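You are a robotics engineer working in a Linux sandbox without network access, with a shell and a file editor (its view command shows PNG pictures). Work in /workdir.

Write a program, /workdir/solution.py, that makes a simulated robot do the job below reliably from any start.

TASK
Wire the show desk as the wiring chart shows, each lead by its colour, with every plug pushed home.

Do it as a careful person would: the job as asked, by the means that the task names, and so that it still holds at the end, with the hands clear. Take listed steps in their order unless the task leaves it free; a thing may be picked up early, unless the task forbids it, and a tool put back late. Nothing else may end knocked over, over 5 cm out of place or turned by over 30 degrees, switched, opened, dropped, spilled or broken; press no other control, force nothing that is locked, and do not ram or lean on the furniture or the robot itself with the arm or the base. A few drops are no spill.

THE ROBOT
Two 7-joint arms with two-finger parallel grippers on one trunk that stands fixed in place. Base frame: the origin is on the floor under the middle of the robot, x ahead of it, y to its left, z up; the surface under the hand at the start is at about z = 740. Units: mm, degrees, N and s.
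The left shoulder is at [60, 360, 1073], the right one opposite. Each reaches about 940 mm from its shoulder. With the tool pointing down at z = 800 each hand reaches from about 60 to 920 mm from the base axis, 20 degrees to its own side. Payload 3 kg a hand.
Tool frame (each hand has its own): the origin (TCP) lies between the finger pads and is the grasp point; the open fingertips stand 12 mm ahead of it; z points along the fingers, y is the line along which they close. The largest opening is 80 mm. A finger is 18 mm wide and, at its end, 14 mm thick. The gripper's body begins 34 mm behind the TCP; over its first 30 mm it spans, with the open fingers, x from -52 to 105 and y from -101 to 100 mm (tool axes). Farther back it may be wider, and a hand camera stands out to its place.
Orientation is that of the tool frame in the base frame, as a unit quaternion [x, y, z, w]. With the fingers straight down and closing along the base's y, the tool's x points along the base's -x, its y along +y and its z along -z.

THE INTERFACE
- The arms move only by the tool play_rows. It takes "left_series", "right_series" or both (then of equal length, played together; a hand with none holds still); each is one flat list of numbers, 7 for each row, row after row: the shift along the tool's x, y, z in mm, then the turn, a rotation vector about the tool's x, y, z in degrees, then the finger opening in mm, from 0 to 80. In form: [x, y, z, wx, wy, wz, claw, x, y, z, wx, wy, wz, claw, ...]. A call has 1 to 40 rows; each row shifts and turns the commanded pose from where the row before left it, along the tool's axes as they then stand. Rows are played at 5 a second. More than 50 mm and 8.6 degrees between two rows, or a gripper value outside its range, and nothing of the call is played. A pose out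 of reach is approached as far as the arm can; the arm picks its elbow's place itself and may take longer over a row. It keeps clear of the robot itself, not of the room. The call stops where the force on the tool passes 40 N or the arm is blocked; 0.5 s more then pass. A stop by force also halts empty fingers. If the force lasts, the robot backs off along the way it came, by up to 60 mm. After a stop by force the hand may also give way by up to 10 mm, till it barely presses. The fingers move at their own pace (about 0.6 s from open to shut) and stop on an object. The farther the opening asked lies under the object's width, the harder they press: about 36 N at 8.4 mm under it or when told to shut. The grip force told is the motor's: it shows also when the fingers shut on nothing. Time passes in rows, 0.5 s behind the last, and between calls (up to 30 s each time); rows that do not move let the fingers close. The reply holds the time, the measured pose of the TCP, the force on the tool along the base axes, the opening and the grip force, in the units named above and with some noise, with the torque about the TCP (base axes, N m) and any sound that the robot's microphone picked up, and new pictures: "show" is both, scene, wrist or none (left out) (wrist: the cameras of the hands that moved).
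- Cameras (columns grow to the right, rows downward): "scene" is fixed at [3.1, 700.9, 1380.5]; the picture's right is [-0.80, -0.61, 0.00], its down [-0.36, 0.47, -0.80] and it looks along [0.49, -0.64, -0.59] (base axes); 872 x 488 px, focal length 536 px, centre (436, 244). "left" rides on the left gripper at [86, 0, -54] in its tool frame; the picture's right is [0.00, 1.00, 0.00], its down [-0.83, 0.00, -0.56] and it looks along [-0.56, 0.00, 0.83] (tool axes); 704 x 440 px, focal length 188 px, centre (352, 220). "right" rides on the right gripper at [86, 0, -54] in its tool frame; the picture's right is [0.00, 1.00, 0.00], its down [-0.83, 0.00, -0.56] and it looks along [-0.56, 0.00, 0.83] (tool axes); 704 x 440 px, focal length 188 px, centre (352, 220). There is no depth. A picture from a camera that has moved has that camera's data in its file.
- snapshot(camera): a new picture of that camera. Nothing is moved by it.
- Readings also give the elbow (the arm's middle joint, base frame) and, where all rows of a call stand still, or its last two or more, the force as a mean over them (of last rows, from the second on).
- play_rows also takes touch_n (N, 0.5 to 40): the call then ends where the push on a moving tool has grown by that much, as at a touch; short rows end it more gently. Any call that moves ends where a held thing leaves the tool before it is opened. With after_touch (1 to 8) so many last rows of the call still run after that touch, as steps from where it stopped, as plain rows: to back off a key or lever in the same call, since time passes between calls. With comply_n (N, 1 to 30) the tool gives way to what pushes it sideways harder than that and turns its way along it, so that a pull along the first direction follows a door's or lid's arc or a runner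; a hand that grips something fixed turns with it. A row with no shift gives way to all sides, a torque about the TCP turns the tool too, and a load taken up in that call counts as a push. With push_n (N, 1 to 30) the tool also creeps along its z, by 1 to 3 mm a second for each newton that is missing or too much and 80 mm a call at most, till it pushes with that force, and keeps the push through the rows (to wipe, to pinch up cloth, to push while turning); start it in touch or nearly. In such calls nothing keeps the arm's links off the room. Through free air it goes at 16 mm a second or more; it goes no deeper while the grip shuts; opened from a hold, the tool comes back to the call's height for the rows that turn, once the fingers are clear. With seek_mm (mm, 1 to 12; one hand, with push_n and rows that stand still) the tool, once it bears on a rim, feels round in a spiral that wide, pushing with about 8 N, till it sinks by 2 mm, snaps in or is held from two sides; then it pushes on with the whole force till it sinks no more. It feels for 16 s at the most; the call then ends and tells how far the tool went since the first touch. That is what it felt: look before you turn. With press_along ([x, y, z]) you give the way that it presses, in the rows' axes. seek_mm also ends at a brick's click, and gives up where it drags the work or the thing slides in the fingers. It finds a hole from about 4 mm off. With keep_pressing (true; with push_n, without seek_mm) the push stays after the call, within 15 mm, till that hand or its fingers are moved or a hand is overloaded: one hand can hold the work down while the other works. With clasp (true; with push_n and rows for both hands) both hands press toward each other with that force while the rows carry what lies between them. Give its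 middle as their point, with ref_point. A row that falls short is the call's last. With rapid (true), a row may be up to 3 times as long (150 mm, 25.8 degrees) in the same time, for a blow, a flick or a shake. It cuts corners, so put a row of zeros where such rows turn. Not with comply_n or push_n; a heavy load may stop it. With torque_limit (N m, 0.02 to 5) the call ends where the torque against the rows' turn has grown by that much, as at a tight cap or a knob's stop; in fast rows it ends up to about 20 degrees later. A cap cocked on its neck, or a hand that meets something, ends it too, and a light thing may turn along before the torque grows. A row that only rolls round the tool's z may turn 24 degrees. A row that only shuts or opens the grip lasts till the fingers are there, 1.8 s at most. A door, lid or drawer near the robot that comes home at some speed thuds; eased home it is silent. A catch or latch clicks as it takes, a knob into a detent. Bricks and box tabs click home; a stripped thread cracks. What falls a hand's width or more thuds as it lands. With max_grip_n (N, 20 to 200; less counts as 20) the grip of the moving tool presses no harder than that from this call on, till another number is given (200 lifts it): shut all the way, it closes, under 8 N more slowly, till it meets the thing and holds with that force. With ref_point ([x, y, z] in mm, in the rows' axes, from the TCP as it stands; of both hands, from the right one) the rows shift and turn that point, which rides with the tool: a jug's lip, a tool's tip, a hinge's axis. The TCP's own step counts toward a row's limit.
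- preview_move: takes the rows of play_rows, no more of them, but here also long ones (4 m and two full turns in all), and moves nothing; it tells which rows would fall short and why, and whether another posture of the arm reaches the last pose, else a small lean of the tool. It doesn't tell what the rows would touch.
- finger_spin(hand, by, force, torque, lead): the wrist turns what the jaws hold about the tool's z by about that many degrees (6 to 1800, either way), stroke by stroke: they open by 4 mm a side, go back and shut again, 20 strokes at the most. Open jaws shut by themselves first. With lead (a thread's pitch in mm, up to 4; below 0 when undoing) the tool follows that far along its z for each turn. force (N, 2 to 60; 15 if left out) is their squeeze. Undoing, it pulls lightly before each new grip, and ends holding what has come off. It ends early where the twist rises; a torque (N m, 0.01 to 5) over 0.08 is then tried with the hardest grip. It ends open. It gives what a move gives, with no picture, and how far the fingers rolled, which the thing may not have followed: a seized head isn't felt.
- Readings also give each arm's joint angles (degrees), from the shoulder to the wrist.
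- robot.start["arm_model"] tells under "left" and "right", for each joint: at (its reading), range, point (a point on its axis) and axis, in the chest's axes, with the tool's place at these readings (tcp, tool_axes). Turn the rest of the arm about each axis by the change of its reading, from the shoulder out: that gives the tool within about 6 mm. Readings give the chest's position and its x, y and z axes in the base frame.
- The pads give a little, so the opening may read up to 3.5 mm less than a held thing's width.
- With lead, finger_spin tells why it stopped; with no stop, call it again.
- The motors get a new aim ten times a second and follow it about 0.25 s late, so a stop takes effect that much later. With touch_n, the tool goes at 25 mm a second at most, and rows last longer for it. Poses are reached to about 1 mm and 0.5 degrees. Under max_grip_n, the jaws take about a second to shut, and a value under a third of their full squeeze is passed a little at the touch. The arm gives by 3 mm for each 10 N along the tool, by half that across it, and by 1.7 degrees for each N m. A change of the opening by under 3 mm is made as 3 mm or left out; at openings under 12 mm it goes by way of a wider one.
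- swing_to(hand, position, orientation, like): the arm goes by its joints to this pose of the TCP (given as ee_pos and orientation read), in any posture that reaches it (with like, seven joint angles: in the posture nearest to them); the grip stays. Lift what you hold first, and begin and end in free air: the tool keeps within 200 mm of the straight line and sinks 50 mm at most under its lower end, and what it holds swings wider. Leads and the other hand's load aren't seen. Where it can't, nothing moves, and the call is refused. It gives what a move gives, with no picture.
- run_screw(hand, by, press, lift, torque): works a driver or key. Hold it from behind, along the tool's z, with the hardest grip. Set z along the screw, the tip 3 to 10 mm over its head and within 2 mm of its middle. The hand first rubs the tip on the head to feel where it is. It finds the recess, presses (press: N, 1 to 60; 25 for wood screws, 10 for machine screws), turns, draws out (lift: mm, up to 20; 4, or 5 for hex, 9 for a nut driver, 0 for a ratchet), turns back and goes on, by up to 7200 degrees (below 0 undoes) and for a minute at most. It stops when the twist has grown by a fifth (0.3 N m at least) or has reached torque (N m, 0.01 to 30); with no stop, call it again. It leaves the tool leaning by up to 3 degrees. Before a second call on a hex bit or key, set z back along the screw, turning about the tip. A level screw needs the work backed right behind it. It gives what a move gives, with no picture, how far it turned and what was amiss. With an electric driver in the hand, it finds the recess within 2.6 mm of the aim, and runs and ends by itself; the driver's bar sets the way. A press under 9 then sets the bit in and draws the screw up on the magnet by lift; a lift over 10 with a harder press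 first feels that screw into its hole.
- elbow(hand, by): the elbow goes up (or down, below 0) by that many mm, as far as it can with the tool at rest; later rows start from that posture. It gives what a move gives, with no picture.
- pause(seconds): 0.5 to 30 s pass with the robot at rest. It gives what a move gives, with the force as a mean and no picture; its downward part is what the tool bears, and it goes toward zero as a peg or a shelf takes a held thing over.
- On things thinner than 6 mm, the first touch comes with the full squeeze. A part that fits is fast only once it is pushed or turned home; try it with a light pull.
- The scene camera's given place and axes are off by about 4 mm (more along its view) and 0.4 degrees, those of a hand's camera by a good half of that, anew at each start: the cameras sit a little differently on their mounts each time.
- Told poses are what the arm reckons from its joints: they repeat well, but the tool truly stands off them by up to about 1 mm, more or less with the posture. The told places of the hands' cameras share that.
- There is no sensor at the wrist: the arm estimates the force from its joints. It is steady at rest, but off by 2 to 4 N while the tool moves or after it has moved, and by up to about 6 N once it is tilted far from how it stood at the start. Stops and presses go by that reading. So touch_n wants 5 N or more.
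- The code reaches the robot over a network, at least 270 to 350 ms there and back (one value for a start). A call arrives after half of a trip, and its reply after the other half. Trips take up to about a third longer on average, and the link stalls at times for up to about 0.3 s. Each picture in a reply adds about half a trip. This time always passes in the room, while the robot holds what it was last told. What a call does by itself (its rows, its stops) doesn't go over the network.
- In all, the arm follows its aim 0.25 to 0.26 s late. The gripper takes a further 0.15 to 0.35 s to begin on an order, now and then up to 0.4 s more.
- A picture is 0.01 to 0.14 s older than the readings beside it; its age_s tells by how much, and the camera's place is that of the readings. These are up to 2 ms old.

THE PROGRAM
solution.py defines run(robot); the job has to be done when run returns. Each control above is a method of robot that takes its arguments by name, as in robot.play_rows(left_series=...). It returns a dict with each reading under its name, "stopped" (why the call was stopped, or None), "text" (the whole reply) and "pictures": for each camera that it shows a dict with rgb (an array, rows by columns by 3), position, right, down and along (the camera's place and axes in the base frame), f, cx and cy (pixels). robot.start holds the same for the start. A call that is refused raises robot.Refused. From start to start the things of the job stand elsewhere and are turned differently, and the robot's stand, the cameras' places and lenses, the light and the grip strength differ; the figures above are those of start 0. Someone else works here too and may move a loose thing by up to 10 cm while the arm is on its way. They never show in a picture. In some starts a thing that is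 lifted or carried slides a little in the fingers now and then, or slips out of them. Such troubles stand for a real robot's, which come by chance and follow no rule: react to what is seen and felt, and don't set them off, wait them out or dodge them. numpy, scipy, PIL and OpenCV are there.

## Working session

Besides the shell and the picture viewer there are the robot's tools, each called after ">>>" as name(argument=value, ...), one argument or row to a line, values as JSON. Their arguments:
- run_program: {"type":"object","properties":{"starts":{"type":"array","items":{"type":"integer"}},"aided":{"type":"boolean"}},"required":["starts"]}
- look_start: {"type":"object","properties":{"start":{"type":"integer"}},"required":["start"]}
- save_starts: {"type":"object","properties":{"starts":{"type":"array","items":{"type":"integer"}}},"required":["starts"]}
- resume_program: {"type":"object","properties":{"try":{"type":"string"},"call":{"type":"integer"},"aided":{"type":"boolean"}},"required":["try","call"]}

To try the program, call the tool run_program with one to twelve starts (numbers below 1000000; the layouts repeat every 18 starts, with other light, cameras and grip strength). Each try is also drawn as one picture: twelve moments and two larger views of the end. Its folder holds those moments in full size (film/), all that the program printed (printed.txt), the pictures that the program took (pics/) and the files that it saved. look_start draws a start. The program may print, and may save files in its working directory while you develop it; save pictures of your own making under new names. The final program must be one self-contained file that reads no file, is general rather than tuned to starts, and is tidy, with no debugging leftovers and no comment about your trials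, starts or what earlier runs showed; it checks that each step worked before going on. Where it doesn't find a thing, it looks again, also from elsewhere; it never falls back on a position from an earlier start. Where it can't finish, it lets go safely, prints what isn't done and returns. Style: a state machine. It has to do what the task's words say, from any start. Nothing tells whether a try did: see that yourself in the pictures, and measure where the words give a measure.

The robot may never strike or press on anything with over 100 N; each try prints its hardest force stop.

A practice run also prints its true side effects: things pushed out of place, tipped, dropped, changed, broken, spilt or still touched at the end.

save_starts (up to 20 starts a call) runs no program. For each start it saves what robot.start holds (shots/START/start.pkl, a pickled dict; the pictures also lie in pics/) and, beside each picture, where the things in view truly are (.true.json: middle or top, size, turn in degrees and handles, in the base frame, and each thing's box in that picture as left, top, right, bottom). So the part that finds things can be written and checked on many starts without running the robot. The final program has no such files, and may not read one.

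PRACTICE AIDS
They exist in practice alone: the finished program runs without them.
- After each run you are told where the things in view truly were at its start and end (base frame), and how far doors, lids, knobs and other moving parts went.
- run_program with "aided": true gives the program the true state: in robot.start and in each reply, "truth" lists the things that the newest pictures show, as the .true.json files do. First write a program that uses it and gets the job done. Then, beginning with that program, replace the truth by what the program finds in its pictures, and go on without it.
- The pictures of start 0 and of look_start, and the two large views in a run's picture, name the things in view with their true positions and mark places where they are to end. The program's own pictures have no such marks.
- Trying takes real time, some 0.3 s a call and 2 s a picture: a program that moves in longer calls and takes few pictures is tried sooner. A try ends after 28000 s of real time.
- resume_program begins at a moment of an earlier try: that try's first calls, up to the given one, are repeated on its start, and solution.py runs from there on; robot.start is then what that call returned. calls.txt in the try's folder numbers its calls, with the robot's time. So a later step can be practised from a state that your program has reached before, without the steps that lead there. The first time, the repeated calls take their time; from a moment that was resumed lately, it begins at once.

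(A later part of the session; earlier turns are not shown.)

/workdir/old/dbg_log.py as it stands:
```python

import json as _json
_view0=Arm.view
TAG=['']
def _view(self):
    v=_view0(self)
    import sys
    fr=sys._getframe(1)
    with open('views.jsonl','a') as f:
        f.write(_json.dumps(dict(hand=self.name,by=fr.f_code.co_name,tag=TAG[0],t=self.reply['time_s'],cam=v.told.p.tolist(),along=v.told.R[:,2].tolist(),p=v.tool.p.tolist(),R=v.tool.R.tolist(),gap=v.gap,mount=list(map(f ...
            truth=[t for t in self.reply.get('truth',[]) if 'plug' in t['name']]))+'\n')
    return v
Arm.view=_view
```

```bash
cd /workdir && ls && wc -l src/*.py && cat src/p_job.py
```

```text
__pycache__
build.sh
cm.py
dbg_job.py
dbg_log.py
dev.py
exp_elbow.py
exp_fin.py
exp_roll.py
exp_shed.py
exp_skew.py
exp_tip.py
kin.py
lay.py
layouts.pkl
lg.sh
lg2.sh
lib0.py
mk_resume.py
mont.py
old
ord.sh
picks.py
pics
runs
shots
solution.py
src
start0
summ.sh
sv.py
t1.py
t10.py
t11.py
t12.py
t2.py
t3.py
t4.py
t5.py
t6.py
t7.py
t8.py
t9.py
t_alarm.py
t_bias.py
t_blk.py
t_cases.py
t_cross.py
t_drag.py
t_elb.py
t_end.py
t_hook.py
t_lay.py
t_m.py
t_plan.py
t_reg.py
t_seat.py
t_seat2.py
t_tl.py
t_tr.py
t_tugs.py
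t_tugs2.py
t_tugs3.py
util.py
v
  135 src/a_base.py
  123 src/b_view.py
  139 src/c_desk.py
  164 src/d_plug.py
  152 src/e_cords.py
  189 src/f_grasp.py
  152 src/g_order.py
  126 src/m_arm.py
  356 src/p_job.py
 1536 total

# ---------------------------------------------------------------------------------- the job

MAX_TRIES = 14                      # for each plug


class Job:
    """The state machine: each state is a method that returns the next one, or None at the end."""

    def __init__(self, robot):
        self.robot = robot
        self.arms = [Arm(robot, name) for name in ('left', 'right')]
        self.arm = None             # the arm that is out over the desk
        self.chart = None
        self.ends = []
        self.cords = {}             # what each arm's last survey showed
        self.fresh = set()          # the arms whose survey is newer than the last handling
        self.searches = 0           # surveys in a row that missed a plug
        self.planner = None
        self.end = self.grasp = None
        self.held = None            # the pose of the held plug in the tool's frame
        self.pushes = 0

    def run(self):
        state = self.find_desk
        while state:
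            try:
                state = state()
            except self.robot.Refused as refusal:
                print(f'A move was refused: {refusal}')
                state = {self.finish: None, self.give_up: self.finish}.get(state, self.give_up)
        if not self.ends:
            print('Not done: no lead is plugged in.')
        for end in self.ends:
            if not end.home:
                print(f'Not done: the {end.colour} plug is not home in the {end.name}.')

    def use(self, arm):
        """Makes room for this arm."""
        if arm is not self.arm:
            self.arms[self.arms.index(arm) - 1].park()
            self.arm = arm
        return arm

    # ------------------------------------------------------------------ the desk and its chart

    def find_desk(self):
        row = find_row([arm.view() for arm in self.arms])
        for x in (420.0, 560.0):
            row = row or find_row([arm.look(tool_at(x, 220.0 * arm.side, 340.0)) for arm in self.arms])
        if row is None:
            print('The devices were not found.')
            return None
        for arm in self.arms:
            arm.shift_frame(row)
        return self.find_chart

    def find_chart(self):
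        for x, y, z, tilt in ((-90, 20, 340, 42), (-130, 60, 310, 40), (-130, -20, 380, 30), (-70, -40, 300, 45)):
            self.chart = read_chart(self.use(self.arms[y < 0]).look(tool_at(x, y, z, tilt=tilt)))
            if self.chart:
                return self.find_sockets
        print('The chart could not be read.')
        return self.finish

    def find_sockets(self):
        left, right = self.arms
        views = {left: [], right: []}
        for shift in (0, 25, -25):
            found = {}
            for arm in (left, right):
                self.use(arm).swing(tool_at(-110, 0, 210, tilt=10))
                for y, yaw in ((20, 0), (110, 28), (130, -28), (245, -12), (340, 6), (310, 24)):
                    x, aside, _ = -105 * heading(yaw * arm.side)
                    spot = tool_at(x, arm.side * y + aside + shift, 105, arm.side * yaw, 22)
                    views[arm].append(arm.look(spot))
                arm.move(tool_at(-100, arm.pose.p[1], SURVEY_Z))
                found[arm] = measure_sockets(views[arm])
            if all(found.values()) and self.assign_sockets({arm: found[arm][2] for arm in found}):
                for arm, (mount, origin, _) in found.items():
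                    arm.mount = mount
                    arm.shift_frame(origin)
                return self.survey
        print('The sockets were not found.')
        return self.finish

    def assign_sockets(self, found):
        """Makes the ends from the sockets that each arm saw; False unless they are all there."""
        left, right = self.arms
        ys = [*found[left], *(y for y in found[right] if y < found[left][-1] - 15)]
        if len(ys) != MIXER_PORTS + DEVICE_PORTS:
            return False
        first = int(np.argmin([np.ptp(np.diff(ys[k:k + MIXER_PORTS])) for k in range(DEVICE_PORTS + 1)]))
        mixer, devices = ys[first:first + MIXER_PORTS], ys[:first] + ys[first + MIXER_PORTS:]
        if np.ptp(np.diff(mixer)) > 8:
            return False
        for colour, (on_mixer, on_device) in self.chart.items():
            arm = left if on_device < first else right
            pair = []
            for name, y in (('mixer', mixer[on_mixer]), ('device', devices[on_device])):
                own = min(found[arm], key=lambda other: abs(other - y))
                pair.append(End(colour, name, arm, own if abs(own - y) < 8 else y))
            pair[0].partner, pair[1].partner = pair[1], pair[0]
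            self.ends += pair
        return True

    # ------------------------------------------------------------------ looking and choosing

    def survey(self):
        """Looks over this arm's half of the desk: which plugs are home, and where the rest lie."""
        arm = self.arm
        dx, dy = ((0, 0), (-30, 60), (-15, -60))[self.searches % 3]
        spots = [tool_at(x + dx, (y + dy) * arm.side, SURVEY_Z, tilt=-18)
                 for x, y in ((-45, 70), (-150, 215), (-45, 360))]
        if arm.off_by(spots[0])[0] > arm.off_by(spots[-1])[0]:
            spots.reverse()
        arm.rise(CARRY_Z + 15)
        views = [arm.look(spot) for spot in spots]
        area = Area(arm.side)
        self.cords[arm] = Cords(views, area)
        ends = [end for end in self.ends if end.arm is arm]
        for end in ends:
            self.check_socket(views, end)
        for colour in COLOURS:
            empty = sorted((end for end in ends if end.colour == colour and not end.plug), key=lambda end: end.y)
            plugs = [plug for plug in find_plugs(views, colour, area) if not self.is_shadow(plug)] if empty else []
            plugs = sorted(plugs[:len(empty)], key=lambda plug: plug.pose.p[1])
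            if 0 < len(plugs) < len(empty):
                empty = [min(empty, key=lambda end: abs(end.y - plugs[0].pose.p[1]))]
            for end, plug in zip(empty, plugs):
                end.plug = plug
        self.cords[arm].drop_shadows([end.plug for end in self.ends if end.plug and end.colour == 'black'])
        if self.searches < 2 and any(not end.plug and end.tries < MAX_TRIES for end in ends):
            self.searches += 1
            return self.survey
        for end in ends:
            if not end.plug and end.partner.plug:
                end.plug = self.cords[arm].far_end(end.partner.plug)
        self.searches = 0
        self.fresh.add(arm)
        return self.choose

    def is_shadow(self, plug):
        """Whether what looks like a black plug lies where a coloured one leaves no room for it."""
        return plug.colour == 'black' and plug.pose.p[2] < 12 and any(
            over_plug(end.plug, plug.pose.p) < 5
            for end in self.ends if end.plug and end.colour != 'black' and not end.in_socket)

    @staticmethod
    def check_socket(views, end):
        """Notes whether this end's socket has its plug in it, and whether that is home."""
        end.plug = None
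        if end.tries:
            plug = fit_plug(views, end.colour, end.seat, IN_SOCKET)
            clear = plug.match > 0.7
            if body_share(views, plug) > 0.5 and (clear or end.home):
                end.plug = plug if clear else Plug(end.colour, end.seat)
        end.home = end.home and end.plug is not None and not (end.plug.match and end.has_shifted())

    def choose(self):
        todo = [end for end in self.ends if not end.home and end.tries < MAX_TRIES]
        stale = [arm for arm in self.arms if arm not in (self.cords if todo else self.fresh)]
        if stale:
            self.use(stale[0])
            return self.survey
        if not todo:
            return self.finish
        self.planner = Planner(self.ends, [end for end in todo if end.plug], self.cords)
        for end in self.planner.ranking(self.arm):
            if end.arm not in self.fresh:
                self.use(end.arm)
                return self.survey
            grasp = self.planner.grasps[end]
            if (grasp is None or end.missed) and not end.nearly_home:
                grasp = plan_tug(end, self.cords[end.arm], self.planner.solids(end)) or grasp
            if grasp:
                self.use(end.arm)
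                self.end, self.grasp = end, grasp
                end.tries += 1
                self.fresh.clear()
                return self.tug if grasp.on_cord else self.pick
        for end in todo:
            end.tries += MAX_TRIES // 3
        self.fresh.clear()
        self.use(todo[0].arm)
        return self.survey

    # ------------------------------------------------------------------ handling

    def hover(self, **options):
        arm, tool = self.arm, self.grasp.tool
        x, y, z = tool.p
        return (arm.swing(tool_at(np.clip(x, -150, -60), y, TRAVEL_Z, facing(tool), -8)) and
                arm.move(tool.at_height(max(HOVER_Z, z + 30)), grip=self.grasp.gap, step=30.0, rest=2, **options))

    def close(self):
        """Feels down to the grasp and shuts the fingers; False if something was in their way."""
        arm, tool = self.arm, self.grasp.tool
        arm.feel(arm.corrected(tool))
        if arm.pose.p[2] > tool.p[2] + 3.0:
            return False
        return arm.move(grip=0, rest=2)

    def tug(self):
        arm, end = self.arm, self.end
        end.missed, end.tugged = False, np.vstack([end.tugged, self.grasp.tool.p])
        if not (self.hover() and self.close() and 1.0 < arm.gap < 4 * CORD_RADIUS):
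            return self.shed
        start = arm.aim.shifted([0, 0, 7.0])
        if arm.feel(start, *self.grasp.path):
            arm.feel(arm.aim.shifted([0, 0, -5.0]))
        else:
            # A cord that has been drawn taut round the fingers would rise with them.
            back = start.p - arm.pose.p
            arm.feel(arm.aim.shifted(back * 40 / max(np.linalg.norm(back), 40)), force=15.0)
        return self.let_go

    def shed(self):
        """Opens the fingers as wide as there is room for, since a cord between them would hang on a pad."""
        arm, solids = self.arm, self.planner.solids(self.end)
        gaps = [gap for gap in (24, 32, 40) if min(finger_room(arm.pose, gap, solids), hand_room(arm.pose, gap)) > 2]
        arm.move(grip=max([arm.gap + 6, CORD_GAP, *gaps]), rest=2)
        return self.let_go

    def pick(self):
        arm, end, plug = self.arm, self.end, self.end.plug
        if not self.hover(look=True):
            return self.survey
        seen = fit_plug([arm.view()], plug.colour, plug.pose, UNDER_HAND)
        end.doubted = not end.doubted and (seen.match < 0.5 or np.linalg.norm(seen.pose.p - plug.pose.p) > 3.5)
        if end.doubted:
            return self.survey
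        shut = self.close()
        upright, on_edge = (shut and abs(arm.gap + 1.1 - size) < 1.2 for size in (plug.kind.width, plug.kind.height))
        end.missed = not (upright or on_edge)
        if end.missed:
            return self.let_go
        ahead = (plug.pose.p - arm.pose.p) @ heading(plug.pose.yaw)
        fingers = level(*arm.pose.p[:2], plug.pose.p[2], facing(arm.pose))
        self.held = arm.pose.inverse() @ fingers.nudged([ahead, 0, 0, 0, -plug.pose.pitch, 0])
        self.pushes = 0
        if upright and end.in_socket:
            return self.square_up
        arm.move(*self.grasp.path, step=8.0)
        return self.lift if upright else self.tip_over

    def tip_over(self):
        """Sets a plug that lies on its edge down in the open, and pushes it over with a fingertip."""
        arm, end = self.arm, self.end
        self.lay_down()
        end.tip_way = -end.tip_way
        arm.move(grip=end.plug.kind.height + 16, rest=2)
        stroke = ((6, 6.0), (15, 7.5), (27, 10.0))
        arm.move(*(arm.aim.shifted([0, end.tip_way * y, z]) for y, z in stroke), step=3.0, touch_n=9.0)
        return self.let_go

    def holding(self):
        return self.arm.gap > KINDS[self.end.colour].height - 4

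    def see_held(self):
        """Updates where the plug sits in the fingers; False unless it could go in like that."""
        arm, colour = self.arm, self.end.colour
        view = arm.view()
        pads = [arm.pose.out(box([-PAD - 1, PAD + 1], side * np.array([0, FINGER]) + side * arm.gap / 2, [-11, 13]))
                for side in (-1, 1)]
        view.open = ~view.stencil(*pads) if colour == 'black' else np.ones_like(view.open)
        plug = fit_plug([view], colour, arm.pose @ self.held, IN_HAND, 8.0)
        clear = plug.match > 0.6
        if clear:
            self.held = arm.pose.inverse() @ plug.pose
        home = self.tool_for(0.0)
        return self.holding() and (clear or not self.pushes) and -5 < -home.pitch < 24 and hand_room(home, arm.gap) > 1

    def tool_for(self, standoff):
        """The tool's pose that holds the plug square before its socket, this far from home."""
        return self.end.seat.shifted([-standoff, 0, 0]) @ self.held.inverse()

    def standoff(self):
        return self.end.seat.p[0] - (self.arm.pose @ self.held).p[0]

    def lift(self):
        arm = self.arm
        arm.move(arm.aim.shifted(-8 * heading(facing(arm.aim))).at_height(CARRY_Z), step=15.0)
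        return self.carry if self.holding() else self.let_go

    def carry(self):
        """Takes the plug to before its socket and looks at it there, with the bare table behind it."""
        arm, end, there = self.arm, self.end, True
        if self.planner.under_a_cord(end):
            # Close along the panels that cord slides off behind, where it would else be drawn taut.
            there = arm.feel(*(tool_at(-55, y, CARRY_Z + 5, tilt=TILT) for y in (arm.aim.p[1], end.y)), force=13.0)
        there = there and arm.move(tool_at(-110, end.y, CARRY_Z + 5, tilt=-25), step=20.0, look=True)
        return self.line_up if there and self.see_held() and self.pushes < 3 else self.lay_down

    def line_up(self):
        arm, tip = self.arm, KINDS[self.end.colour].tip
        before = self.tool_for(tip + 6)
        if not (arm.move(before.at_height(CARRY_Z), step=20.0) and arm.feel(before, force=12.0) and self.holding()):
            return self.lay_down
        arm.move(arm.corrected(self.tool_for(tip + 3)), rest=1)
        return self.push

    def square_up(self):
        """Sets a plug straight that is partly in its socket."""
        self.end.leeway += 0.7
        self.arm.feel(self.arm.corrected(self.tool_for(max(self.standoff(), 0.0) + 0.3)), force=15.0)
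        return self.push

    def push(self):
        arm, end, tip = self.arm, self.end, KINDS[self.end.colour].tip
        self.pushes += 1
        end.pushed_to = None
        arm.play([[0.0] * 7] * 10, arm.aim, push_n=30, seek_mm=2 + 2 * self.pushes, press_along=arm.pose.R[0].tolist())
        snapped = 'snap' in arm.reply['text']
        if self.holding() and self.standoff() < tip - 3:
            # The search may end at the snap, which comes a little before the plug is home.
            arm.feel(arm.aim.shifted([max(self.standoff() + 10, 1), 0, 0]), force=35.0)
            snapped = snapped or 'snap' in arm.reply['text']
        end.home = self.standoff() < (4.0 if snapped else 1.0)
        arm.give_way()
        if end.home or not self.holding():
            return self.let_go
        arm.move(arm.aim.shifted([self.standoff() - tip - 6, 0, 0]), step=8.0)
        return self.lift

    def lay_down(self):
        arm = self.arm
        if self.holding():
            flat = self.planner.free_spot(self.end, arm.pose.p) @ self.held.inverse()
            tool = tool_at(*flat.p, facing(flat), np.clip(-flat.pitch, -5, 16))
            arm.rise(CARRY_Z)
            arm.move(tool.at_height(CARRY_Z), step=20.0)
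            arm.feel(tool.shifted([0, 0, 1.5]))
        return self.let_go

    def let_go(self):
        arm = self.arm
        if arm.grip == 0:
            arm.move(grip=max(arm.gap + 6, CORD_GAP), rest=2)
        arm.rise(CARRY_Z + 15)
        return self.survey

    def give_up(self):
        if self.arm and self.arm.grip == 0:
            self.lay_down()
            self.let_go()
        return self.finish

    def finish(self):
        for arm in self.arms:
            arm.park()
        return None


def run(robot):
    Job(robot).run()
```

```bash
cd /workdir && cat src/m_arm.py && cat src/g_order.py
```

```text
# ---------------------------------------------------------------------------------- the arms

SHOULDER = np.array([60.0, 360.0, 1073.0])      # the left one, in the base frame
HOVER_Z, CARRY_Z, TRAVEL_Z, SURVEY_Z = 63.0, 75.0, 140.0, 160.0     # heights of the TCP
GIVE = 0.3                                      # mm for each N on the tool
UPRIGHT = [0.0, 0.0, 0.0, 130.0, 0.0, 60.0, 0.0]    # joint angles with the elbow over the shoulder


class Arm:
    """One arm: its last reading, the pose it was last told, and moves to poses in its frame."""

    def __init__(self, robot, name):
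        self.robot, self.name = robot, name
        self.side = 1 if name == 'left' else -1
        self.frame = level(0, 0, TABLE_HEIGHT)      # the desk frame as this arm reckons it
        self.mount = np.zeros(6)                    # the error of its camera's mount
        self._note(robot.start)
        self.aim, self.grip = self.pose, min(self.gap, 80.0)

    def _note(self, reply):
        self.reply = reply
        self.pose = self.frame.inverse() @ Pose(np.array(reply[self.name + '_ee_pos'], float),
                                                Rotation.from_quat(reply[self.name + '_orientation']).as_matrix())
        self.gap = float(reply[self.name + '_finger_gap'])

    def _arrive(self, reply, end):
        """Notes the reply to a move that was to lead to the pose end; True if nothing stopped it."""
        self._note(reply)
        shift, angle = self.off_by(end)
        self.aim = self.pose if reply['stopped'] or shift > 2.5 or angle > 1.0 else end
        return not reply['stopped']

    def shift_frame(self, origin):
        """Takes this pose as the origin of the desk frame from now on."""
        self.frame = self.frame @ origin
        self.pose, self.aim = origin.inverse() @ self.pose, origin.inverse() @ self.aim

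    def off_by(self, pose):
        """How far the tool stands from this pose, in mm and in degrees."""
        return (np.linalg.norm(pose.p - self.pose.p),
                np.degrees(Rotation.from_matrix(pose.R.T @ self.pose.R).magnitude()))

    def corrected(self, pose):
        """The aim that brings the tool to this nearby pose, given how far it stands off its aim now."""
        return pose.shifted(self.aim.p - self.pose.p)

    def reaches(self, tool):
        """Whether the arm can go down to this pose and up again without folding or twisting too far."""
        x, y, z = (self.frame @ tool.at_height(CARRY_Z)).out([0, 0, -207]) - SHOULDER * [1, self.side, 1]
        outward = self.side * wrap(facing(tool))
        return np.hypot(np.hypot(x, y) - 88, z) > 225 and -165 < outward < 115 + 0.5 * self.side * bearing([x, y])

    def play(self, rows, end, **options):
        """Plays rows that lead to the pose end; True if nothing stopped them."""
        series = {self.name + '_series': [float(x) for row in rows for x in row]}
        return self._arrive(self.robot.play_rows(**series, **options), end)

    def swing(self, pose):
        """Goes through free air by the joints, since straight moves let the elbow drift aside."""
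        goal = self.frame @ pose
        try:
            reply = self.robot.swing_to(hand=self.name, position=goal.p.tolist(), like=UPRIGHT,
                                        orientation=Rotation.from_matrix(goal.R).as_quat().tolist())
        except self.robot.Refused:
            return self.move(pose)
        return self._arrive(reply, pose)

    def move(self, *poses, grip=None, step=40.0, rest=0, look=False, **options):
        """Goes through these poses in straight lines; True if nothing stopped it."""
        self.grip = self.grip if grip is None else float(np.clip(grip, 0, 80))
        rows, ends, here = [], [], self.aim
        for pose in poses:
            spin = Rotation.from_matrix(here.R.T @ pose.R).as_rotvec(degrees=True)
            count = int(np.ceil(max(np.linalg.norm(pose.p - here.p) / step, np.linalg.norm(spin) / 7, 1)))
            shift = (pose.p - here.p) / count
            for _ in range(count):
                change = np.concatenate([shift @ here.R, spin / count])
                here = here.nudged(change)
                rows.append([*change, self.grip])
                ends.append(here)
        for _ in range(max(rest, int(look))):
            rows.append([0.0] * 6 + [self.grip])
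            ends.append(here)
        for first in range(0, len(rows), 40):
            last = min(first + 40, len(rows))
            if look and last == len(rows):
                options['show'] = 'wrist'
            if not self.play(rows[first:last], ends[last - 1], **options):
                return False
        return True

    def feel(self, *poses, force=9.0, **options):
        """Goes slowly through these poses and stops at a touch; True if there was none."""
        return self.move(*poses, step=10.0, touch_n=force, **options)

    def give_way(self):
        """Takes the strain out of the arm, which would else spring forward when it lets go."""
        force = np.array(self.reply[self.name + '_force']) @ self.frame.R
        if np.linalg.norm(force) > 8:
            self.move(self.aim.shifted(GIVE * force))
            self.aim = self.pose

    def view(self):
        """The picture of this hand's camera as it stands now."""
        picture = (self.reply.get('pictures') or {}).get(self.name)
        if picture is None:
            picture = self.robot.snapshot(camera=self.name)['pictures'][self.name]
        return View(picture, self.frame, self.pose, self.gap, self.mount)

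    def look(self, pose):
        """The picture from this pose, with the fingers out of the way."""
        self.swing(pose)
        self.move(pose, grip=80, look=True)
        return self.view()

    def rise(self, z):
        """Goes straight up to at least this height."""
        if self.aim.p[2] < z:
            self.move(self.aim.at_height(z), step=20.0)

    def park(self):
        rest = tool_at(-120.0, 370.0 * self.side, 300.0)
        if self.off_by(rest)[0] > 10:
            self.rise(SURVEY_Z)
            self.swing(rest)

# ---------------------------------------------------------------------------------- the order

@dataclass(eq=False)
class End:
    """A socket that the chart wants filled, and the plug that is meant for it."""
    colour: str
    name: str
    arm: 'Arm'
    y: float
    plug: Plug = None               # as last seen
    partner: 'End' = None
    home: bool = False
    pushed_to: Pose = None          # its plug's pose as first seen after the last push
    leeway: float = 1.6             # how far out of its socket the pictures may show a plug that is home
    tries: int = 0
    doubted: bool = False           # the last close look didn't bear the survey out
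    missed: bool = False            # the last grasp failed
    tip_way: int = 1                # to which side its plug is tipped next, if it lies on its edge
    tugged: np.ndarray = field(default_factory=NOTHING.copy)    # where its cord has been taken

    @property
    def seat(self):
        """The pose of a plug that is home."""
        return level(-BODY / 2, self.y, SOCKET_HEIGHT)

    @property
    def pose(self):
        return self.plug.pose if self.plug else self.seat

    @property
    def in_socket(self):
        return self.plug is not None and np.linalg.norm(self.plug.pose.p - self.seat.p) < 12

    @property
    def nearly_home(self):
        return self.in_socket and self.seat.p[0] - self.pose.p[0] < 4

    def has_shifted(self):
        """Whether the plug stands out of its socket or askew, or has moved since it was pushed."""
        self.pushed_to = self.pushed_to or self.pose
        return any(pose.p[0] - self.pose.p[0] > depth or abs(pose.yaw - self.pose.yaw) > angle
                   for pose, depth, angle in ((self.seat, self.leeway, 5.0), (self.pushed_to, 0.7, 2.8)))

    def dragged(self):
        """The likely pose of this end's plug once its partner has gone home first."""
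        side = np.sign(self.partner.y - self.y)
        forward, sideways, _ = self.partner.seat.p - self.partner.pose.p
        push = forward * np.clip(0.25 - side * sideways / 300, 0.03, 0.7)
        swing = np.clip(0.2 * side * sideways + 0.4 * max(forward - 70, 0), 0, 60)
        return level(*self.pose.p + [push, -0.6 * side * push, 0], self.pose.yaw - side * swing)


class Planner:
    """Weighs the orders in which the loose plugs could go in by how many get covered or dragged on the way."""

    def __init__(self, ends, loose, cords):
        self.ends, self.loose, self.cords = ends, loose, cords
        self.around = {end: cords[end.arm].around(end.plug) for end in loose}
        self.grasps = {end: plan_grasp(end.arm, end.plug, np.vstack(list(self.around[end].values())), self.solids(end))
                       if end.plug.match else None for end in loose}

    def solids(self, end):
        """The points of all plugs but this end's, with the first stretch of cord of those in sockets."""
        others = [other for other in self.ends if other.plug and other is not end]
        stub = box(-BODY / 2 - BOOT - np.arange(4, 21, 4), [-3, 3], [0])
        return np.vstack([NOTHING, *(other.plug.top() for other in others),
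                          *(other.pose.out(stub) for other in others if other.in_socket)])

    def bend(self, end, poses):
        """The y of a lead's bend once its ends are at these poses."""
        pair = (end, end.partner)
        points = self.cords[end.arm].points[end.colour]
        if all(poses[e].p[2] == SOCKET_HEIGHT or e.home for e in pair) or not len(points):
            return np.mean([poses[e].p[1] for e in pair])
        far = sum(np.linalg.norm(points - e.pose.p, axis=1) for e in pair)
        y = points[np.abs(far - min(far.max(), CORD_LENGTH + 30)).argmin(), 1]
        for e in pair:
            forward, sideways, _ = poses[e].p - e.pose.p
            y += 0.5 * sideways + 0.3 * forward * np.sign(e.y - e.partner.y)
        return y

    def risks(self, colour, seated):
        """How much this lead hinders each loose plug, once these of its ends have gone home."""
        pair = [end for end in self.ends if end.colour == colour]
        poses = {end: end.seat if end in seated else end.dragged() if seated and not end.home else end.pose
                 for end in pair}
        tops = {end: Plug(colour, poses[end]).top() for end in pair}
        if seated:
            cord, blur = guess_cord(*poses.values(), self.bend(pair[0], poses))
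        risks = []
        for end in self.loose:
            plug = Plug(end.colour, poses.get(end, end.pose))
            if seated:
                far = np.linalg.norm(cord - plug.pose.p, axis=1) > 70 if end in pair else slice(None)
                risk = hindrance(plug, cord[far], blur[far])
            else:
                risk = hindrance(plug, self.around[end][colour])
            risk = max(risk, hindrance(plug, np.vstack([tops[other] for other in pair if other is not end])))
            if end in pair and end not in seated:
                grasp = plan_grasp(end.arm, plug)
                risk += (grasp.cost if grasp else 1.0) + (plug.pose.p[0] - end.pose.p[0]) / 100
            risks.append(risk)
        return np.array(risks)

    def costs(self):
        """For each loose end, the cost of the best order that begins with it."""
        sets, bits = np.arange(1 << len(self.loose)), np.arange(len(self.loose))[:, None]
        done = sets >> bits & 1
        step = np.zeros(done.shape)
        for colour in COLOURS:
            own = [k for k, end in enumerate(self.loose) if end.colour == colour]
            for state in itertools.product((0, 1), repeat=len(own)):
                seated = [self.loose[k] for k, flag in zip(own, state) if flag]
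                step[:, (done[own].T == state).all(axis=1)] += self.risks(colour, seated)[:, None]
        step[:, 0] = [grasp.cost if grasp else 1.0 for grasp in self.grasps.values()]
        step = np.minimum(step, 1.0) * (1 + 0.05 * done.sum(axis=0))
        for k, other in enumerate(self.loose):
            # A lead with one end in is easily dragged by its neighbours, and a plug near the panels under them.
            # One that topples is hard to set upright again.
            half = done[self.loose.index(other.partner)] if other.partner in self.loose else other.partner.home
            harm = 0.6 * half + 0.15 * np.exp(min(other.pose.p[0] + 40, 0) / 30) + 0.06 * other.plug.kind.topples
            step[[end.arm is other.arm and end.colour != other.colour for end in self.loose]] += harm * (1 - done[k])
        to_go = np.zeros(len(sets))
        for _ in self.loose:
            total = np.where(done, np.inf, step + to_go[sets | 1 << bits])
            to_go = np.append(total.min(axis=0)[:-1], 0.0)
        return dict(zip(self.loose, total[:, 0]))

    def ranking(self, arm):
        """The loose ends, best first.  The arm that is at work goes on where it is all the same."""
        costs = self.costs() if self.loose else {}
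        costs = {end: cost + 0.05 * (end.arm is not arm) + 0.1 * end.tries for end, cost in costs.items()}
        return sorted(costs, key=lambda end: (not end.in_socket, costs[end]))

    def under_a_cord(self, end):
        """Whether a lead that is plugged in runs close behind this end's plug."""
        return any(len(within(self.around[end][other.colour], end.pose.out([-70, 0, 0]), 60))
                   for other in self.ends if other.home and other.colour != end.colour)

    def free_spot(self, end, place):
        """A pose on the table near this place where this end's plug can be laid down and gripped again."""
        cords = [points for colour, points in self.around[end].items() if colour != end.colour]
        points, z = np.vstack([self.solids(end), *cords]), end.plug.kind.height / 2

        def cost(spot):
            crowding = [hindrance(Plug(end.colour, spot.shifted([0, y, 0])), points) for y in (0, 0, -28, 28)]
            too_far = np.linalg.norm(spot.p - end.partner.pose.p) > 0.8 * CORD_LENGTH or abs(spot.p[1]) > 440
            return 0.5 * sum(crowding) + np.linalg.norm(spot.p - place) / 500 + 2 * too_far

        return min((level(x, place[1] + y, z) for x in range(-70, -171, -25) for y in range(-100, 101, 20)), key=cost)
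```

```bash
cd /workdir && cat src/f_grasp.py && cat src/a_base.py
```

```text
# ---------------------------------------------------------------------------------- grasps

PAD, FINGER, FINGERTIP = 9.0, 14.0, 12.0    # a finger's half width, its thickness, its end past the TCP
TILT, GRIP_BACK = 8.0, 3.0                  # the usual grasp: the TCP lies this far behind a body's middle
AT_A_CORD, AT_A_PLUG, OVER_A_CORD = 1.2, 2.0, 5.4       # heights of the fingertips
CORD_GAP = 12.0                             # the opening for a cord

HAND_POINTS = np.vstack([
    box([-21, 21], np.linspace(-102, 102, 35), [-34]),
    box([-26, 26], np.linspace(-102, 102, 35), [-50, -90]),
    box([-52], [-30, 0, 30], [-47, -80]),
    box([70, 105], [-16, 16], [-35, -50]),
])


@dataclass
class Grasp:
    tool: Pose
    gap: float
    cost: float = 0.0
    path: tuple = ()                # the tool's poses as it draws what it holds along the table
    on_cord: bool = False


def reach_down(point, yaw, tilt=TILT, tips=AT_A_CORD):
    """The tool over this point, with its fingertips at the height tips."""
    c, s, _ = heading(tilt)
    return tool_at(point[0], point[1], tips + FINGERTIP * c + PAD * abs(s), yaw, tilt)


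def usual_grasp(plug):
    return reach_down(plug.pose.out([-GRIP_BACK, 0, 0]), plug.pose.yaw, tips=AT_A_PLUG)


def hand_room(tool, gap):
    """The least distance of the hand from the devices and from what stands on them or out of them."""
    fingers = tool.out(box([-PAD, PAD], np.array([-1, 1]) * (gap / 2 + FINGER), [-8, FINGERTIP]))
    x, _, z = tool.out(HAND_POINTS).T
    steps = ((-BODY - BOOT, SOCKET_HEIGHT + 5), (0.0, DEVICE_HEIGHT + 3), (42.0, DEVICE_HEIGHT + 100))
    return min(-fingers[:, 0].max(), *(np.maximum(front - x, z - top).min() for front, top in steps))


def finger_room(tool, gap, points, thickness=FINGER):
    """How far these points stay from the fingers and the space between them, all the way down."""
    x, y, z = level(*tool.out([0, 0, FINGERTIP]), facing(tool)).into(points).T
    z = z + PAD * abs(tool.R[2, 0])
    slant = np.clip(z, 0, None) * np.tan(np.radians(tool.pitch))
    room = outside(x, y, np.minimum(slant, 0) - PAD, np.maximum(slant, 0) + PAD,
                   gap / 2 + thickness + np.clip(z - 22, 0, 17))
    return room[z > -CORD_RADIUS - 0.5].min(initial=np.inf)


def within(points, place, distance):
    """Those of the points that lie this near to the place, seen from above."""
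    return points[np.hypot(*(points - place)[:, :2].T) < distance]


def over_plug(plug, points):
    """How far each point lies outside the plug's body and tip, seen from above."""
    x, y, _ = plug.pose.into(points).T
    return np.minimum(outside(x, y, -BODY / 2, BODY / 2, plug.kind.width / 2),
                      outside(x, y, 0, BODY / 2 + plug.kind.tip, 3.5))


def hindrance(plug, points, blur=2.0):
    """How likely things at these points are to bar the fingers from this plug, from 0 to 1."""
    x, y, _ = plug.pose.into(points).T
    beside = expit(-outside(x, y, -BODY / 2, 7, plug.kind.width / 2 + 20) / blur)
    over = expit(-(over_plug(plug, points) + 1) / blur)
    return np.maximum(over, beside * np.where(points[:, 2] > 8, 1.0, 0.3)).max(initial=0.0)


def plan_grasp(arm, plug, cords=NOTHING, solids=NOTHING):
    """The best way to take this plug and nothing else, clear of the cords and solids; or None."""
    kind = plug.kind
    cords, solids = within(cords, plug.pose.p, 70), within(solids, plug.pose.p, 70)
    above = cords[cords[:, 2] > plug.pose.p[2] - 2]
    free_from = plug.pose.into(above[over_plug(plug, above) < -1])[:, 0].min(initial=np.inf)
    if free_from < BODY / 2:
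        return None
    retreat = max(BODY / 2 + kind.tip + 3 - free_from, 0)       # a tip is drawn out from under a cord
    shallow = 0.4 if kind.round else 0.3
    tilts = [(np.clip(lean + plug.pose.pitch, -20, 16), cost)
             for lean, cost in ((TILT, 0.0), (12.0, 0.05), (16.0, 0.12), (0.0, 0.15))]
    choices = ([(skew, abs(skew) / 60) for skew in range(-30, 31, 6)],
               # at the last two tilts the plug may have to be laid down and taken anew
               [*tilts, (TILT, 0.6), (-20.0, 0.6)],
               [(GRIP_BACK, 0.0), (7.0, 0.1), (0.0, 0.1)],
               # the fingertips may stay above a cord that lies flat, or press down one that hangs
               [((AT_A_PLUG, FINGER), 0.0), ((OVER_A_CORD, FINGER), shallow), ((OVER_A_CORD, 2.0), shallow + 0.2)],
               [(9.0, 0.0), (5.5, 0.08), (3.5, 0.25)])
    options = sorted((sum(cost for _, cost in option), *(value for value, _ in option))
                     for option in itertools.product(*choices))
    for cost, skew, tilt, back, (tips, thickness), slack in options:
        if cost > 0.8:
            break
        c, s, _ = heading(abs(skew))
        gap = (kind.width + 2 * PAD * s) / c + slack
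        tips = max(tips, plug.pose.p[2] - kind.height / 2)
        tool = reach_down(plug.pose.out([-back, 0, 0]), plug.pose.yaw + skew, tilt, tips)
        path = (tool.shifted([0, 0, 4.0] - retreat * heading(plug.pose.yaw)),) if retreat else ()
        if (finger_room(tool, gap, cords, thickness) > 0.5 and finger_room(tool, gap, solids) > slack / 4
                and hand_room(tool, gap) > 4 and arm.reaches(tool)
                and all(finger_room(pose, kind.width, solids) > 0 for pose in path)):
            return Grasp(tool, gap, cost + retreat / 150, path)
    return None


def cord_holds(end, cords, solids):
    """The grasps that could take this end's cord, each with the cord's length from there to the plug."""
    boot, half = BODY / 2 + BOOT, CORD_LENGTH / 2
    near = [end.pose.nudged([-boot - 2, 0, 0, 0, 0, 0]), *cords.trace(end.plug, half + 10)]
    far = cords.trace(end.partner.plug, half - 10) if end.partner.plug else []
    spots = [(spot, boot + 5 * k) for k, spot in enumerate(near)]
    spots += [(spot, boot + CORD_LENGTH - 5 * k) for k, spot in enumerate(far, 1)]
    own = np.array([[*spot.p[:2], CORD_RADIUS, length] for spot, length in spots])
    others = np.vstack([points for colour, points in cords.points.items() if colour != end.colour])
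    solids = np.vstack([solids, end.plug.top()])
    for spot, length in spots[::2]:
        close = within(np.vstack([others, own[np.abs(own[:, 3] - length) > 40, :3]]), spot.p, 60)
        flat, holds = close[close[:, 2] < 8], []
        for skew in (0, -18, 18, -36, 36):
            tool, gap = reach_down(spot.p, wrap(spot.yaw + skew, 180.0)), CORD_GAP + abs(skew) / 2.7
            if length < CORD_LENGTH - 80 and hand_room(tool, gap) > 5 and finger_room(tool, gap, solids) > 2:
                risk = (0.6 * (finger_room(tool, gap, close) < 0.5) + 0.7 * (finger_room(tool, gap, flat) < -0.5)
                        + 1.0 * (finger_room(tool, gap, close, 1.0) < 0))
                holds.append(Grasp(tool, gap, risk + abs(skew) / 200 + 0.5 * len(within(end.tugged, spot.p, 12))))
        if holds:
            yield min(holds, key=lambda hold: hold.cost), length


def drawn_along(plug, spot, length, angle, distance):
    """How the hand and the plug move when the cord is drawn from a spot, at an angle to the line from the plug.

    Returns a pair of motions for each quarter of the way.  The plug trails like a cart, once the
    cord is taut.
    """
    link = (spot - plug.pose.p)[:2]
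    span, way = np.linalg.norm(link), heading(bearing(link) + angle)
    motions = []
    for gone in np.linspace(0, distance, 5)[1:]:
        taut = max(gone - 0.8 * max(length - span, 0), 0)
        swing = angle - 2 * np.degrees(np.arctan(np.tan(np.radians(angle) / 2) * np.exp(-taut / span)))
        motions.append([level(*spot + along * way, swing) @ level(*-spot) for along in (gone, taut)])
    return motions


def pushed_along(start, goal, points):
    """How far the fingers push the first of these points that they meet on their way from start to goal."""
    x, y, _ = level(*start, bearing(goal - start)).into(points).T
    met = np.sort(x[(x > 0) & (np.abs(y) < 12)])[3:4]       # past a few stray ones
    return np.max(np.linalg.norm(goal - start) + 12 - met, initial=0.0)


def plan_tug(end, cords, solids):
    """How to draw a plug that can't be gripped to a free place by its cord; or None."""
    arm, plug = end.arm, end.plug
    others = within(np.vstack([*cords.around(plug, 170).values(), solids]), plug.pose.p, 220)
    aloft = np.vstack([points[points[:, 2] > 9] for colour, points in cords.points.items() if colour != plug.colour])
    options = []
    for hold, length in cord_holds(end, cords, solids):
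        widest = 160 if length < 50 else 80         # close behind the plug, the cord is stiff enough to push
        for angle, distance in itertools.product(range(-widest, widest + 1, 20), (35, 55, 80, 110, 150)):
            motions = drawn_along(plug, hold.tool.p, length, angle, distance)
            hand, drawn = motions[-1][0].out(hold.tool.p), Plug(plug.colour, motions[-1][1] @ plug.pose)
            slack = CORD_LENGTH + 2 * (BODY / 2 + BOOT) - length - np.linalg.norm(hand - end.partner.pose.p)
            moved = np.linalg.norm(drawn.pose.p - plug.pose.p)
            if hand[0] > -280 and abs(hand[1]) < 440 and slack > 25 and moved > 20 and drawn.pose.p[0] < -60:
                cost = hold.cost + distance / 600 + length / 600 + (drawn.pose.yaw / 130) ** 2 + abs(angle) / 200
                cost += max(-hand[0] - 220, 0) / 200 + max(-drawn.pose.p[0] - 160, 0) / 100
                cost += 1.2 * hindrance(drawn, within(others, drawn.pose.p, 70), 5.0)
                cost += min(pushed_along(hold.tool.p, hand, aloft) / 70, 1.2)
                options.append((cost + 0.5 * (hand_room(usual_grasp(drawn), 30) < 12), hold, motions))
    best = None
    for cost, hold, motions in sorted(options, key=lambda option: option[0]):
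        if best and cost > best.cost:
            break
        for tilt, about in itertools.product((TILT, -10.0, -25.0), (0, 180)):
            tool = reach_down(hold.tool.p, facing(hold.tool) + about, tilt)
            path = tuple((hand @ tool).shifted([0, 0, 7.0]) for hand, _ in motions)
            if all(arm.reaches(pose) and hand_room(pose, hold.gap) > 5 and finger_room(pose, CORD_GAP, solids) > 2
                   for pose in (tool, *path)):
                cost += 0.05 * sum((over_plug(Plug(plug.colour, motion @ plug.pose), others) < 0).any()
                                   for _, motion in motions)
                if best is None or cost < best.cost:
                    best = Grasp(tool, hold.gap, cost, path, on_cord=True)
                break
    return best
"""Wire the show desk as its chart shows.

The program finds the row of devices, reads the chart and measures the sockets.  Then it looks
over the leads, chooses the next plug so that no cord comes to lie on one that is still loose, and
pushes it home, till the pictures show every plug in its socket.

Lengths are in mm and angles in degrees.  Poses are in the desk frame: its origin lies on the table
at the middle of the devices' fronts, with x into the panels, y to the left and z up.
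"""
import itertools
from dataclasses import dataclass, field
from functools import cached_property

import cv2
import numpy as np
from scipy import ndimage
from scipy.optimize import least_squares
from scipy.spatial.transform import Rotation
from scipy.special import expit

TABLE_HEIGHT = 740.0
DEVICE_HEIGHT, SOCKET_HEIGHT = 60.0, 32.0
MIXER_PORTS, DEVICE_PORTS = 8, 6

BODY, BOOT = 28.0, 10.0             # lengths of a plug's body and of its strain relief
CORD_RADIUS, CORD_LENGTH = 2.2, 400.0


@dataclass(frozen=True)
class Kind:
    """A lead's colour (hue; None for black) and the shape of its plugs."""
    hue: float
    width: float
    height: float
    tip: float
    round: bool

    @property
    def topples(self):
        """Whether such a plug readily rolls onto its edge when it is dragged."""
        return not self.round and self.height > 0.8 * self.width


KINDS = {
    'yellow': Kind(46.0, 21.0, 12.0, 9.0, False),
    'green': Kind(135.0, 16.0, 14.0, 13.0, False),
    'red': Kind(2.0, 15.0, 15.0, 30.0, True),
    'orange': Kind(25.0, 17.0, 11.0, 9.0, False),
    'black': Kind(None, 13.0, 13.0, 10.0, True),
    'blue': Kind(218.0, 21.0, 12.0, 9.0, False),
}
COLOURS = list(KINDS)
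NOTHING = np.zeros((0, 3))          # no points


# ---------------------------------------------------------------------------------- geometry

def heading(yaw):
    yaw = np.radians(yaw)
    return np.stack([np.cos(yaw), np.sin(yaw), np.zeros_like(yaw)], axis=-1)


def bearing(vector):
    return np.degrees(np.arctan2(vector[1], vector[0]))


def wrap(angle, period=360.0):
    return (angle + period / 2) % period - period / 2


def box(xs, ys, zs):
    """All points with these x, y and z values."""
    return np.stack(np.meshgrid(xs, ys, zs, indexing='ij'), axis=-1).reshape(-1, 3).astype(float)


def outside(x, y, back, front, half_width):
    """How far points lie outside a rectangle along the x axis; below 0 within it."""
    along, across = np.maximum(back - x, x - front), np.abs(y) - half_width
    return np.hypot(np.maximum(along, 0), np.maximum(across, 0)) + np.minimum(np.maximum(along, across), 0)


@dataclass(eq=False)
class Pose:
    """A place and the axes that go with it."""
    p: np.ndarray
    R: np.ndarray

    def out(self, points):
        return np.asarray(points, float) @ self.R.T + self.p

    def into(self, points):
        return (np.asarray(points, float) - self.p) @ self.R

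    def __matmul__(self, other):
        return Pose(self.out(other.p), self.R @ other.R)

    def inverse(self):
        return Pose(-self.p @ self.R, self.R.T)

    def shifted(self, shift):
        return Pose(self.p + shift, self.R)

    def at_height(self, z):
        return Pose(np.array([self.p[0], self.p[1], z]), self.R)

    def nudged(self, change):
        """Shifted by change[:3] and turned by change[3:], both along its own axes."""
        change = np.asarray(change, float)
        return self @ Pose(change[:3], Rotation.from_rotvec(change[3:], degrees=True).as_matrix())

    @property
    def yaw(self):
        return bearing(self.R[:, 0])

    @property
    def pitch(self):
        """How far the x axis points upward."""
        return np.degrees(np.arcsin(np.clip(self.R[2, 0], -1, 1)))


def level(x, y, z, yaw=0.0):
    """The upright pose at this place that faces along yaw."""
    c, s, _ = heading(yaw)
    return Pose(np.array([x, y, z], float), np.array([[c, -s, 0.0], [s, c, 0.0], [0.0, 0.0, 1.0]]))


def tool_at(x, y, z, yaw=0.0, tilt=0.0):
    """Fingers down, camera behind them, facing along yaw; tilt swings the fingers forward."""
    c, s, _ = heading(tilt)
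    return level(x, y, z, yaw) @ Pose(np.zeros(3), np.array([[-c, 0.0, s], [0.0, 1.0, 0.0], [-s, 0.0, -c]]))


def facing(tool):
    return bearing(tool.R[:, 1]) - 90.0
```

```bash
cd /workdir && cat lg.sh lg2.sh ord.sh summ.sh; ./lg.sh 032_start122 540 620 | grep -v short | cut -c1-220; ls runs/032_start122 | head -20
```

```text
#!/bin/bash
# compact log: lg.sh run [from to]
grep -v -e 'fit hover' -e 'choose cpu' -e 'find_' runs/$1/log.txt | sed -E -e 's/ cpu [0-9.]*//' -e 's/stopped in row [0-9]+ \((left|right) hand\)//' -e 's/,(1\.00|0\.9[0-9])\)/)/g' -e 's/ \| ([a-z]{3}[-+][0-9.]+\/[0-9.]+\/[0-9.]+ ?)* *->/ ->/' -e 's/ -> (choose|pick|lift|let_go)$//' -e 's/the force on the tool changed by as much as was asked.*/TOUCH/' -e 's/ +/ /g' | awk -v a=${2:-0} -v b=${3:-99999} '{t=($1 ~ /^[0-9.]+$/)?$1:t; if(t>=a && t<=b) print}' | cut -c1-220
#!/bin/bash
# very compact log
./lg.sh "$@" | grep -v -e ' pick tcp.*gap [0-9.]*$' -e "heard: snap" -e 'push tcp.*standoff -\?[01]\.[0-9]$' -e 'fit hand.* m \(1.00\|0.[89]\)' -e 'leant' | sed -E -e 's/ at \[[^]]*\]//' -e 's/ gap [0-9]+ cost 0.00//' -e 's/ tilt 8 / /' -e 's/ survey v/ v/' -e 's/ choose / > /' -e 's/ [A-Z][md]=//g' | cut -c1-180
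#!/bin/bash
for r in runs/$1_*; do n=${r##*start}; echo "L$((n%18)) ${r#runs/} $(grep ' choose [A-Z][md]' $r/log.txt | awk '{printf "%s%s ", $3, ($0 ~ /TUG/)?"*":""}') $(tail -1 $r/log.txt)"; done | sort -V | cut -c1-190
#!/bin/bash
# per-run event counts and odd lines
for r in runs/$1_*; do
 echo "== ${r#runs/} $(tail -2 $r/log.txt | head -1 | cut -d' ' -f1)s tugs=$(grep -c ' tug tcp' $r/log.txt) under=$(grep -c UNDER $r/log.txt) retreat=$(grep -c RETREAT $r/log.txt) tip=$(grep -c 'tip_over tcp' $r/log.txt) repush=$(grep -c 'square_up tcp' $r/log.txt) lay=$(grep -c 'lay_down tcp' $r/log.txt) missed=$(grep -c 'pick tcp.*let_go' $r/log.txt) doubt=$(grep -c 'pick tcp.*survey' $r/log.txt) search=$(grep -c 'survey v.*-> survey' $r/log.txt) $(tail -1 $r/log.txt)"
 grep '!' $r/log.txt | grep -v -e 'heard: snap' -e short | sed -E -e 's/stopped in row [0-9]+ \((left|right) hand\)//' -e 's/the force on the tool changed by as much as was asked.*/TOUCH/' -e 's/ +/ /g' | cut -c1-130
done
544.9 tug tcp [-203.2 -118.6 16.8] yaw 63.5 tilt 8.2 gap 0.0 -> shed
546.5 shed
560.2 survey v70 Om= Od= Km(-55,17,6.7,39) Kd= Bm(-173,-248,5.4,-44) Bd(-207,-306,5.1,-34)
560.2 choose Km try2 at [-120.2 -202. 15.9] yaw 139 tilt -25 gap 12 cost 3.40 TUG to [ -60.6 -339.7 22.9] UNDER | Rd:X Km:X -> tug
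582.0 tug tcp [ -61.2 -339.9 16.4] yaw -209.4 tilt -24.9 gap 2.8
 ! 588.4 [ -81. -349. 45.4] F [1.8, 12.3, -0.5] gap 12.6 ['stopped (right hand): the force on the tool passed its limit at 84 N (the readings are from after the stop); ']
599.7 survey v73 Om= Od= Km(-76,-108,7.7,71) Kd(-14,-268,32.3,3) Bm(-173,-247,7.0,-45) Bd(-207,-305,6.5,-34)
599.7 choose Kd try2 at [ -17.1 -268.2 38.8] yaw 3 tilt 7 gap 22 cost 0.00 | Rd:X Km:X Bm:0.1
610.6 pick tcp [ -16.6 -268.9 38.5] yaw 2.4 tilt 7.0 gap 11.5 -> square_up
611.8 square_up tcp [ -16.7 -268. 37.9] yaw -0.4 tilt 8.1 gap 11.5 -> push
 ! 620.9 [ -15.7 -268.3 40. ] F [1.9, -2.4, -2.4] gap 11.5 ['the right : [0.9, -0.3, 2.0]', ': sank; ']
calls.txt
film
film.png
joints.txt
log.txt
pics
printed.txt
solution.py
views.jsonl
```

```bash
cd /workdir && awk '$0 ~ /./' runs/032_start122/calls.txt | awk '{print}' | grep -n . | sed -n '1,3p' | cut -c1-300; grep -E ' (57[0-9]|58[0-9]|59[0-3])\.[0-9]' runs/032_start122/calls.txt | cut -c1-330; cat dbg_log.py | head -80
```

```text
1:1 2.6 s swing_to
2:2 4.9 s swing_to
3:3 6.1 s play_rows
254 572.2 s play_rows
255 573.9 s play_rows
256 581.0 s play_rows
257 582.0 s play_rows
258 583.6 s play_rows
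259 585.2 s play_rows
260 586.2 s play_rows
261 588.4 s swing_to
262 592.4 s play_rows

import json as _json, sys as _sys, time as _time
_view0=Arm.view
TAG=['']
def _view(self):
    v=_view0(self)
    cam=self.frame@v.told
    with open('views.jsonl','a') as f:
        f.write(_json.dumps(dict(hand=self.name,tag=TAG[0],t=self.reply['time_s'],cam=cam.p.tolist(),along=cam.R[:,2].tolist(),p=v.tool.p.tolist(),R=v.tool.R.tolist(),gap=v.gap,mount=list(map(float,self.mount)),
            frame=[*self.frame.p.tolist(),self.frame.yaw],truth=[t for t in self.reply.get('truth',[]) if 'plug' in t['name']]))+'\n')
    NV[0]+=1
    return v
NV=[0]; NC=[0]
Arm.view=_view
```

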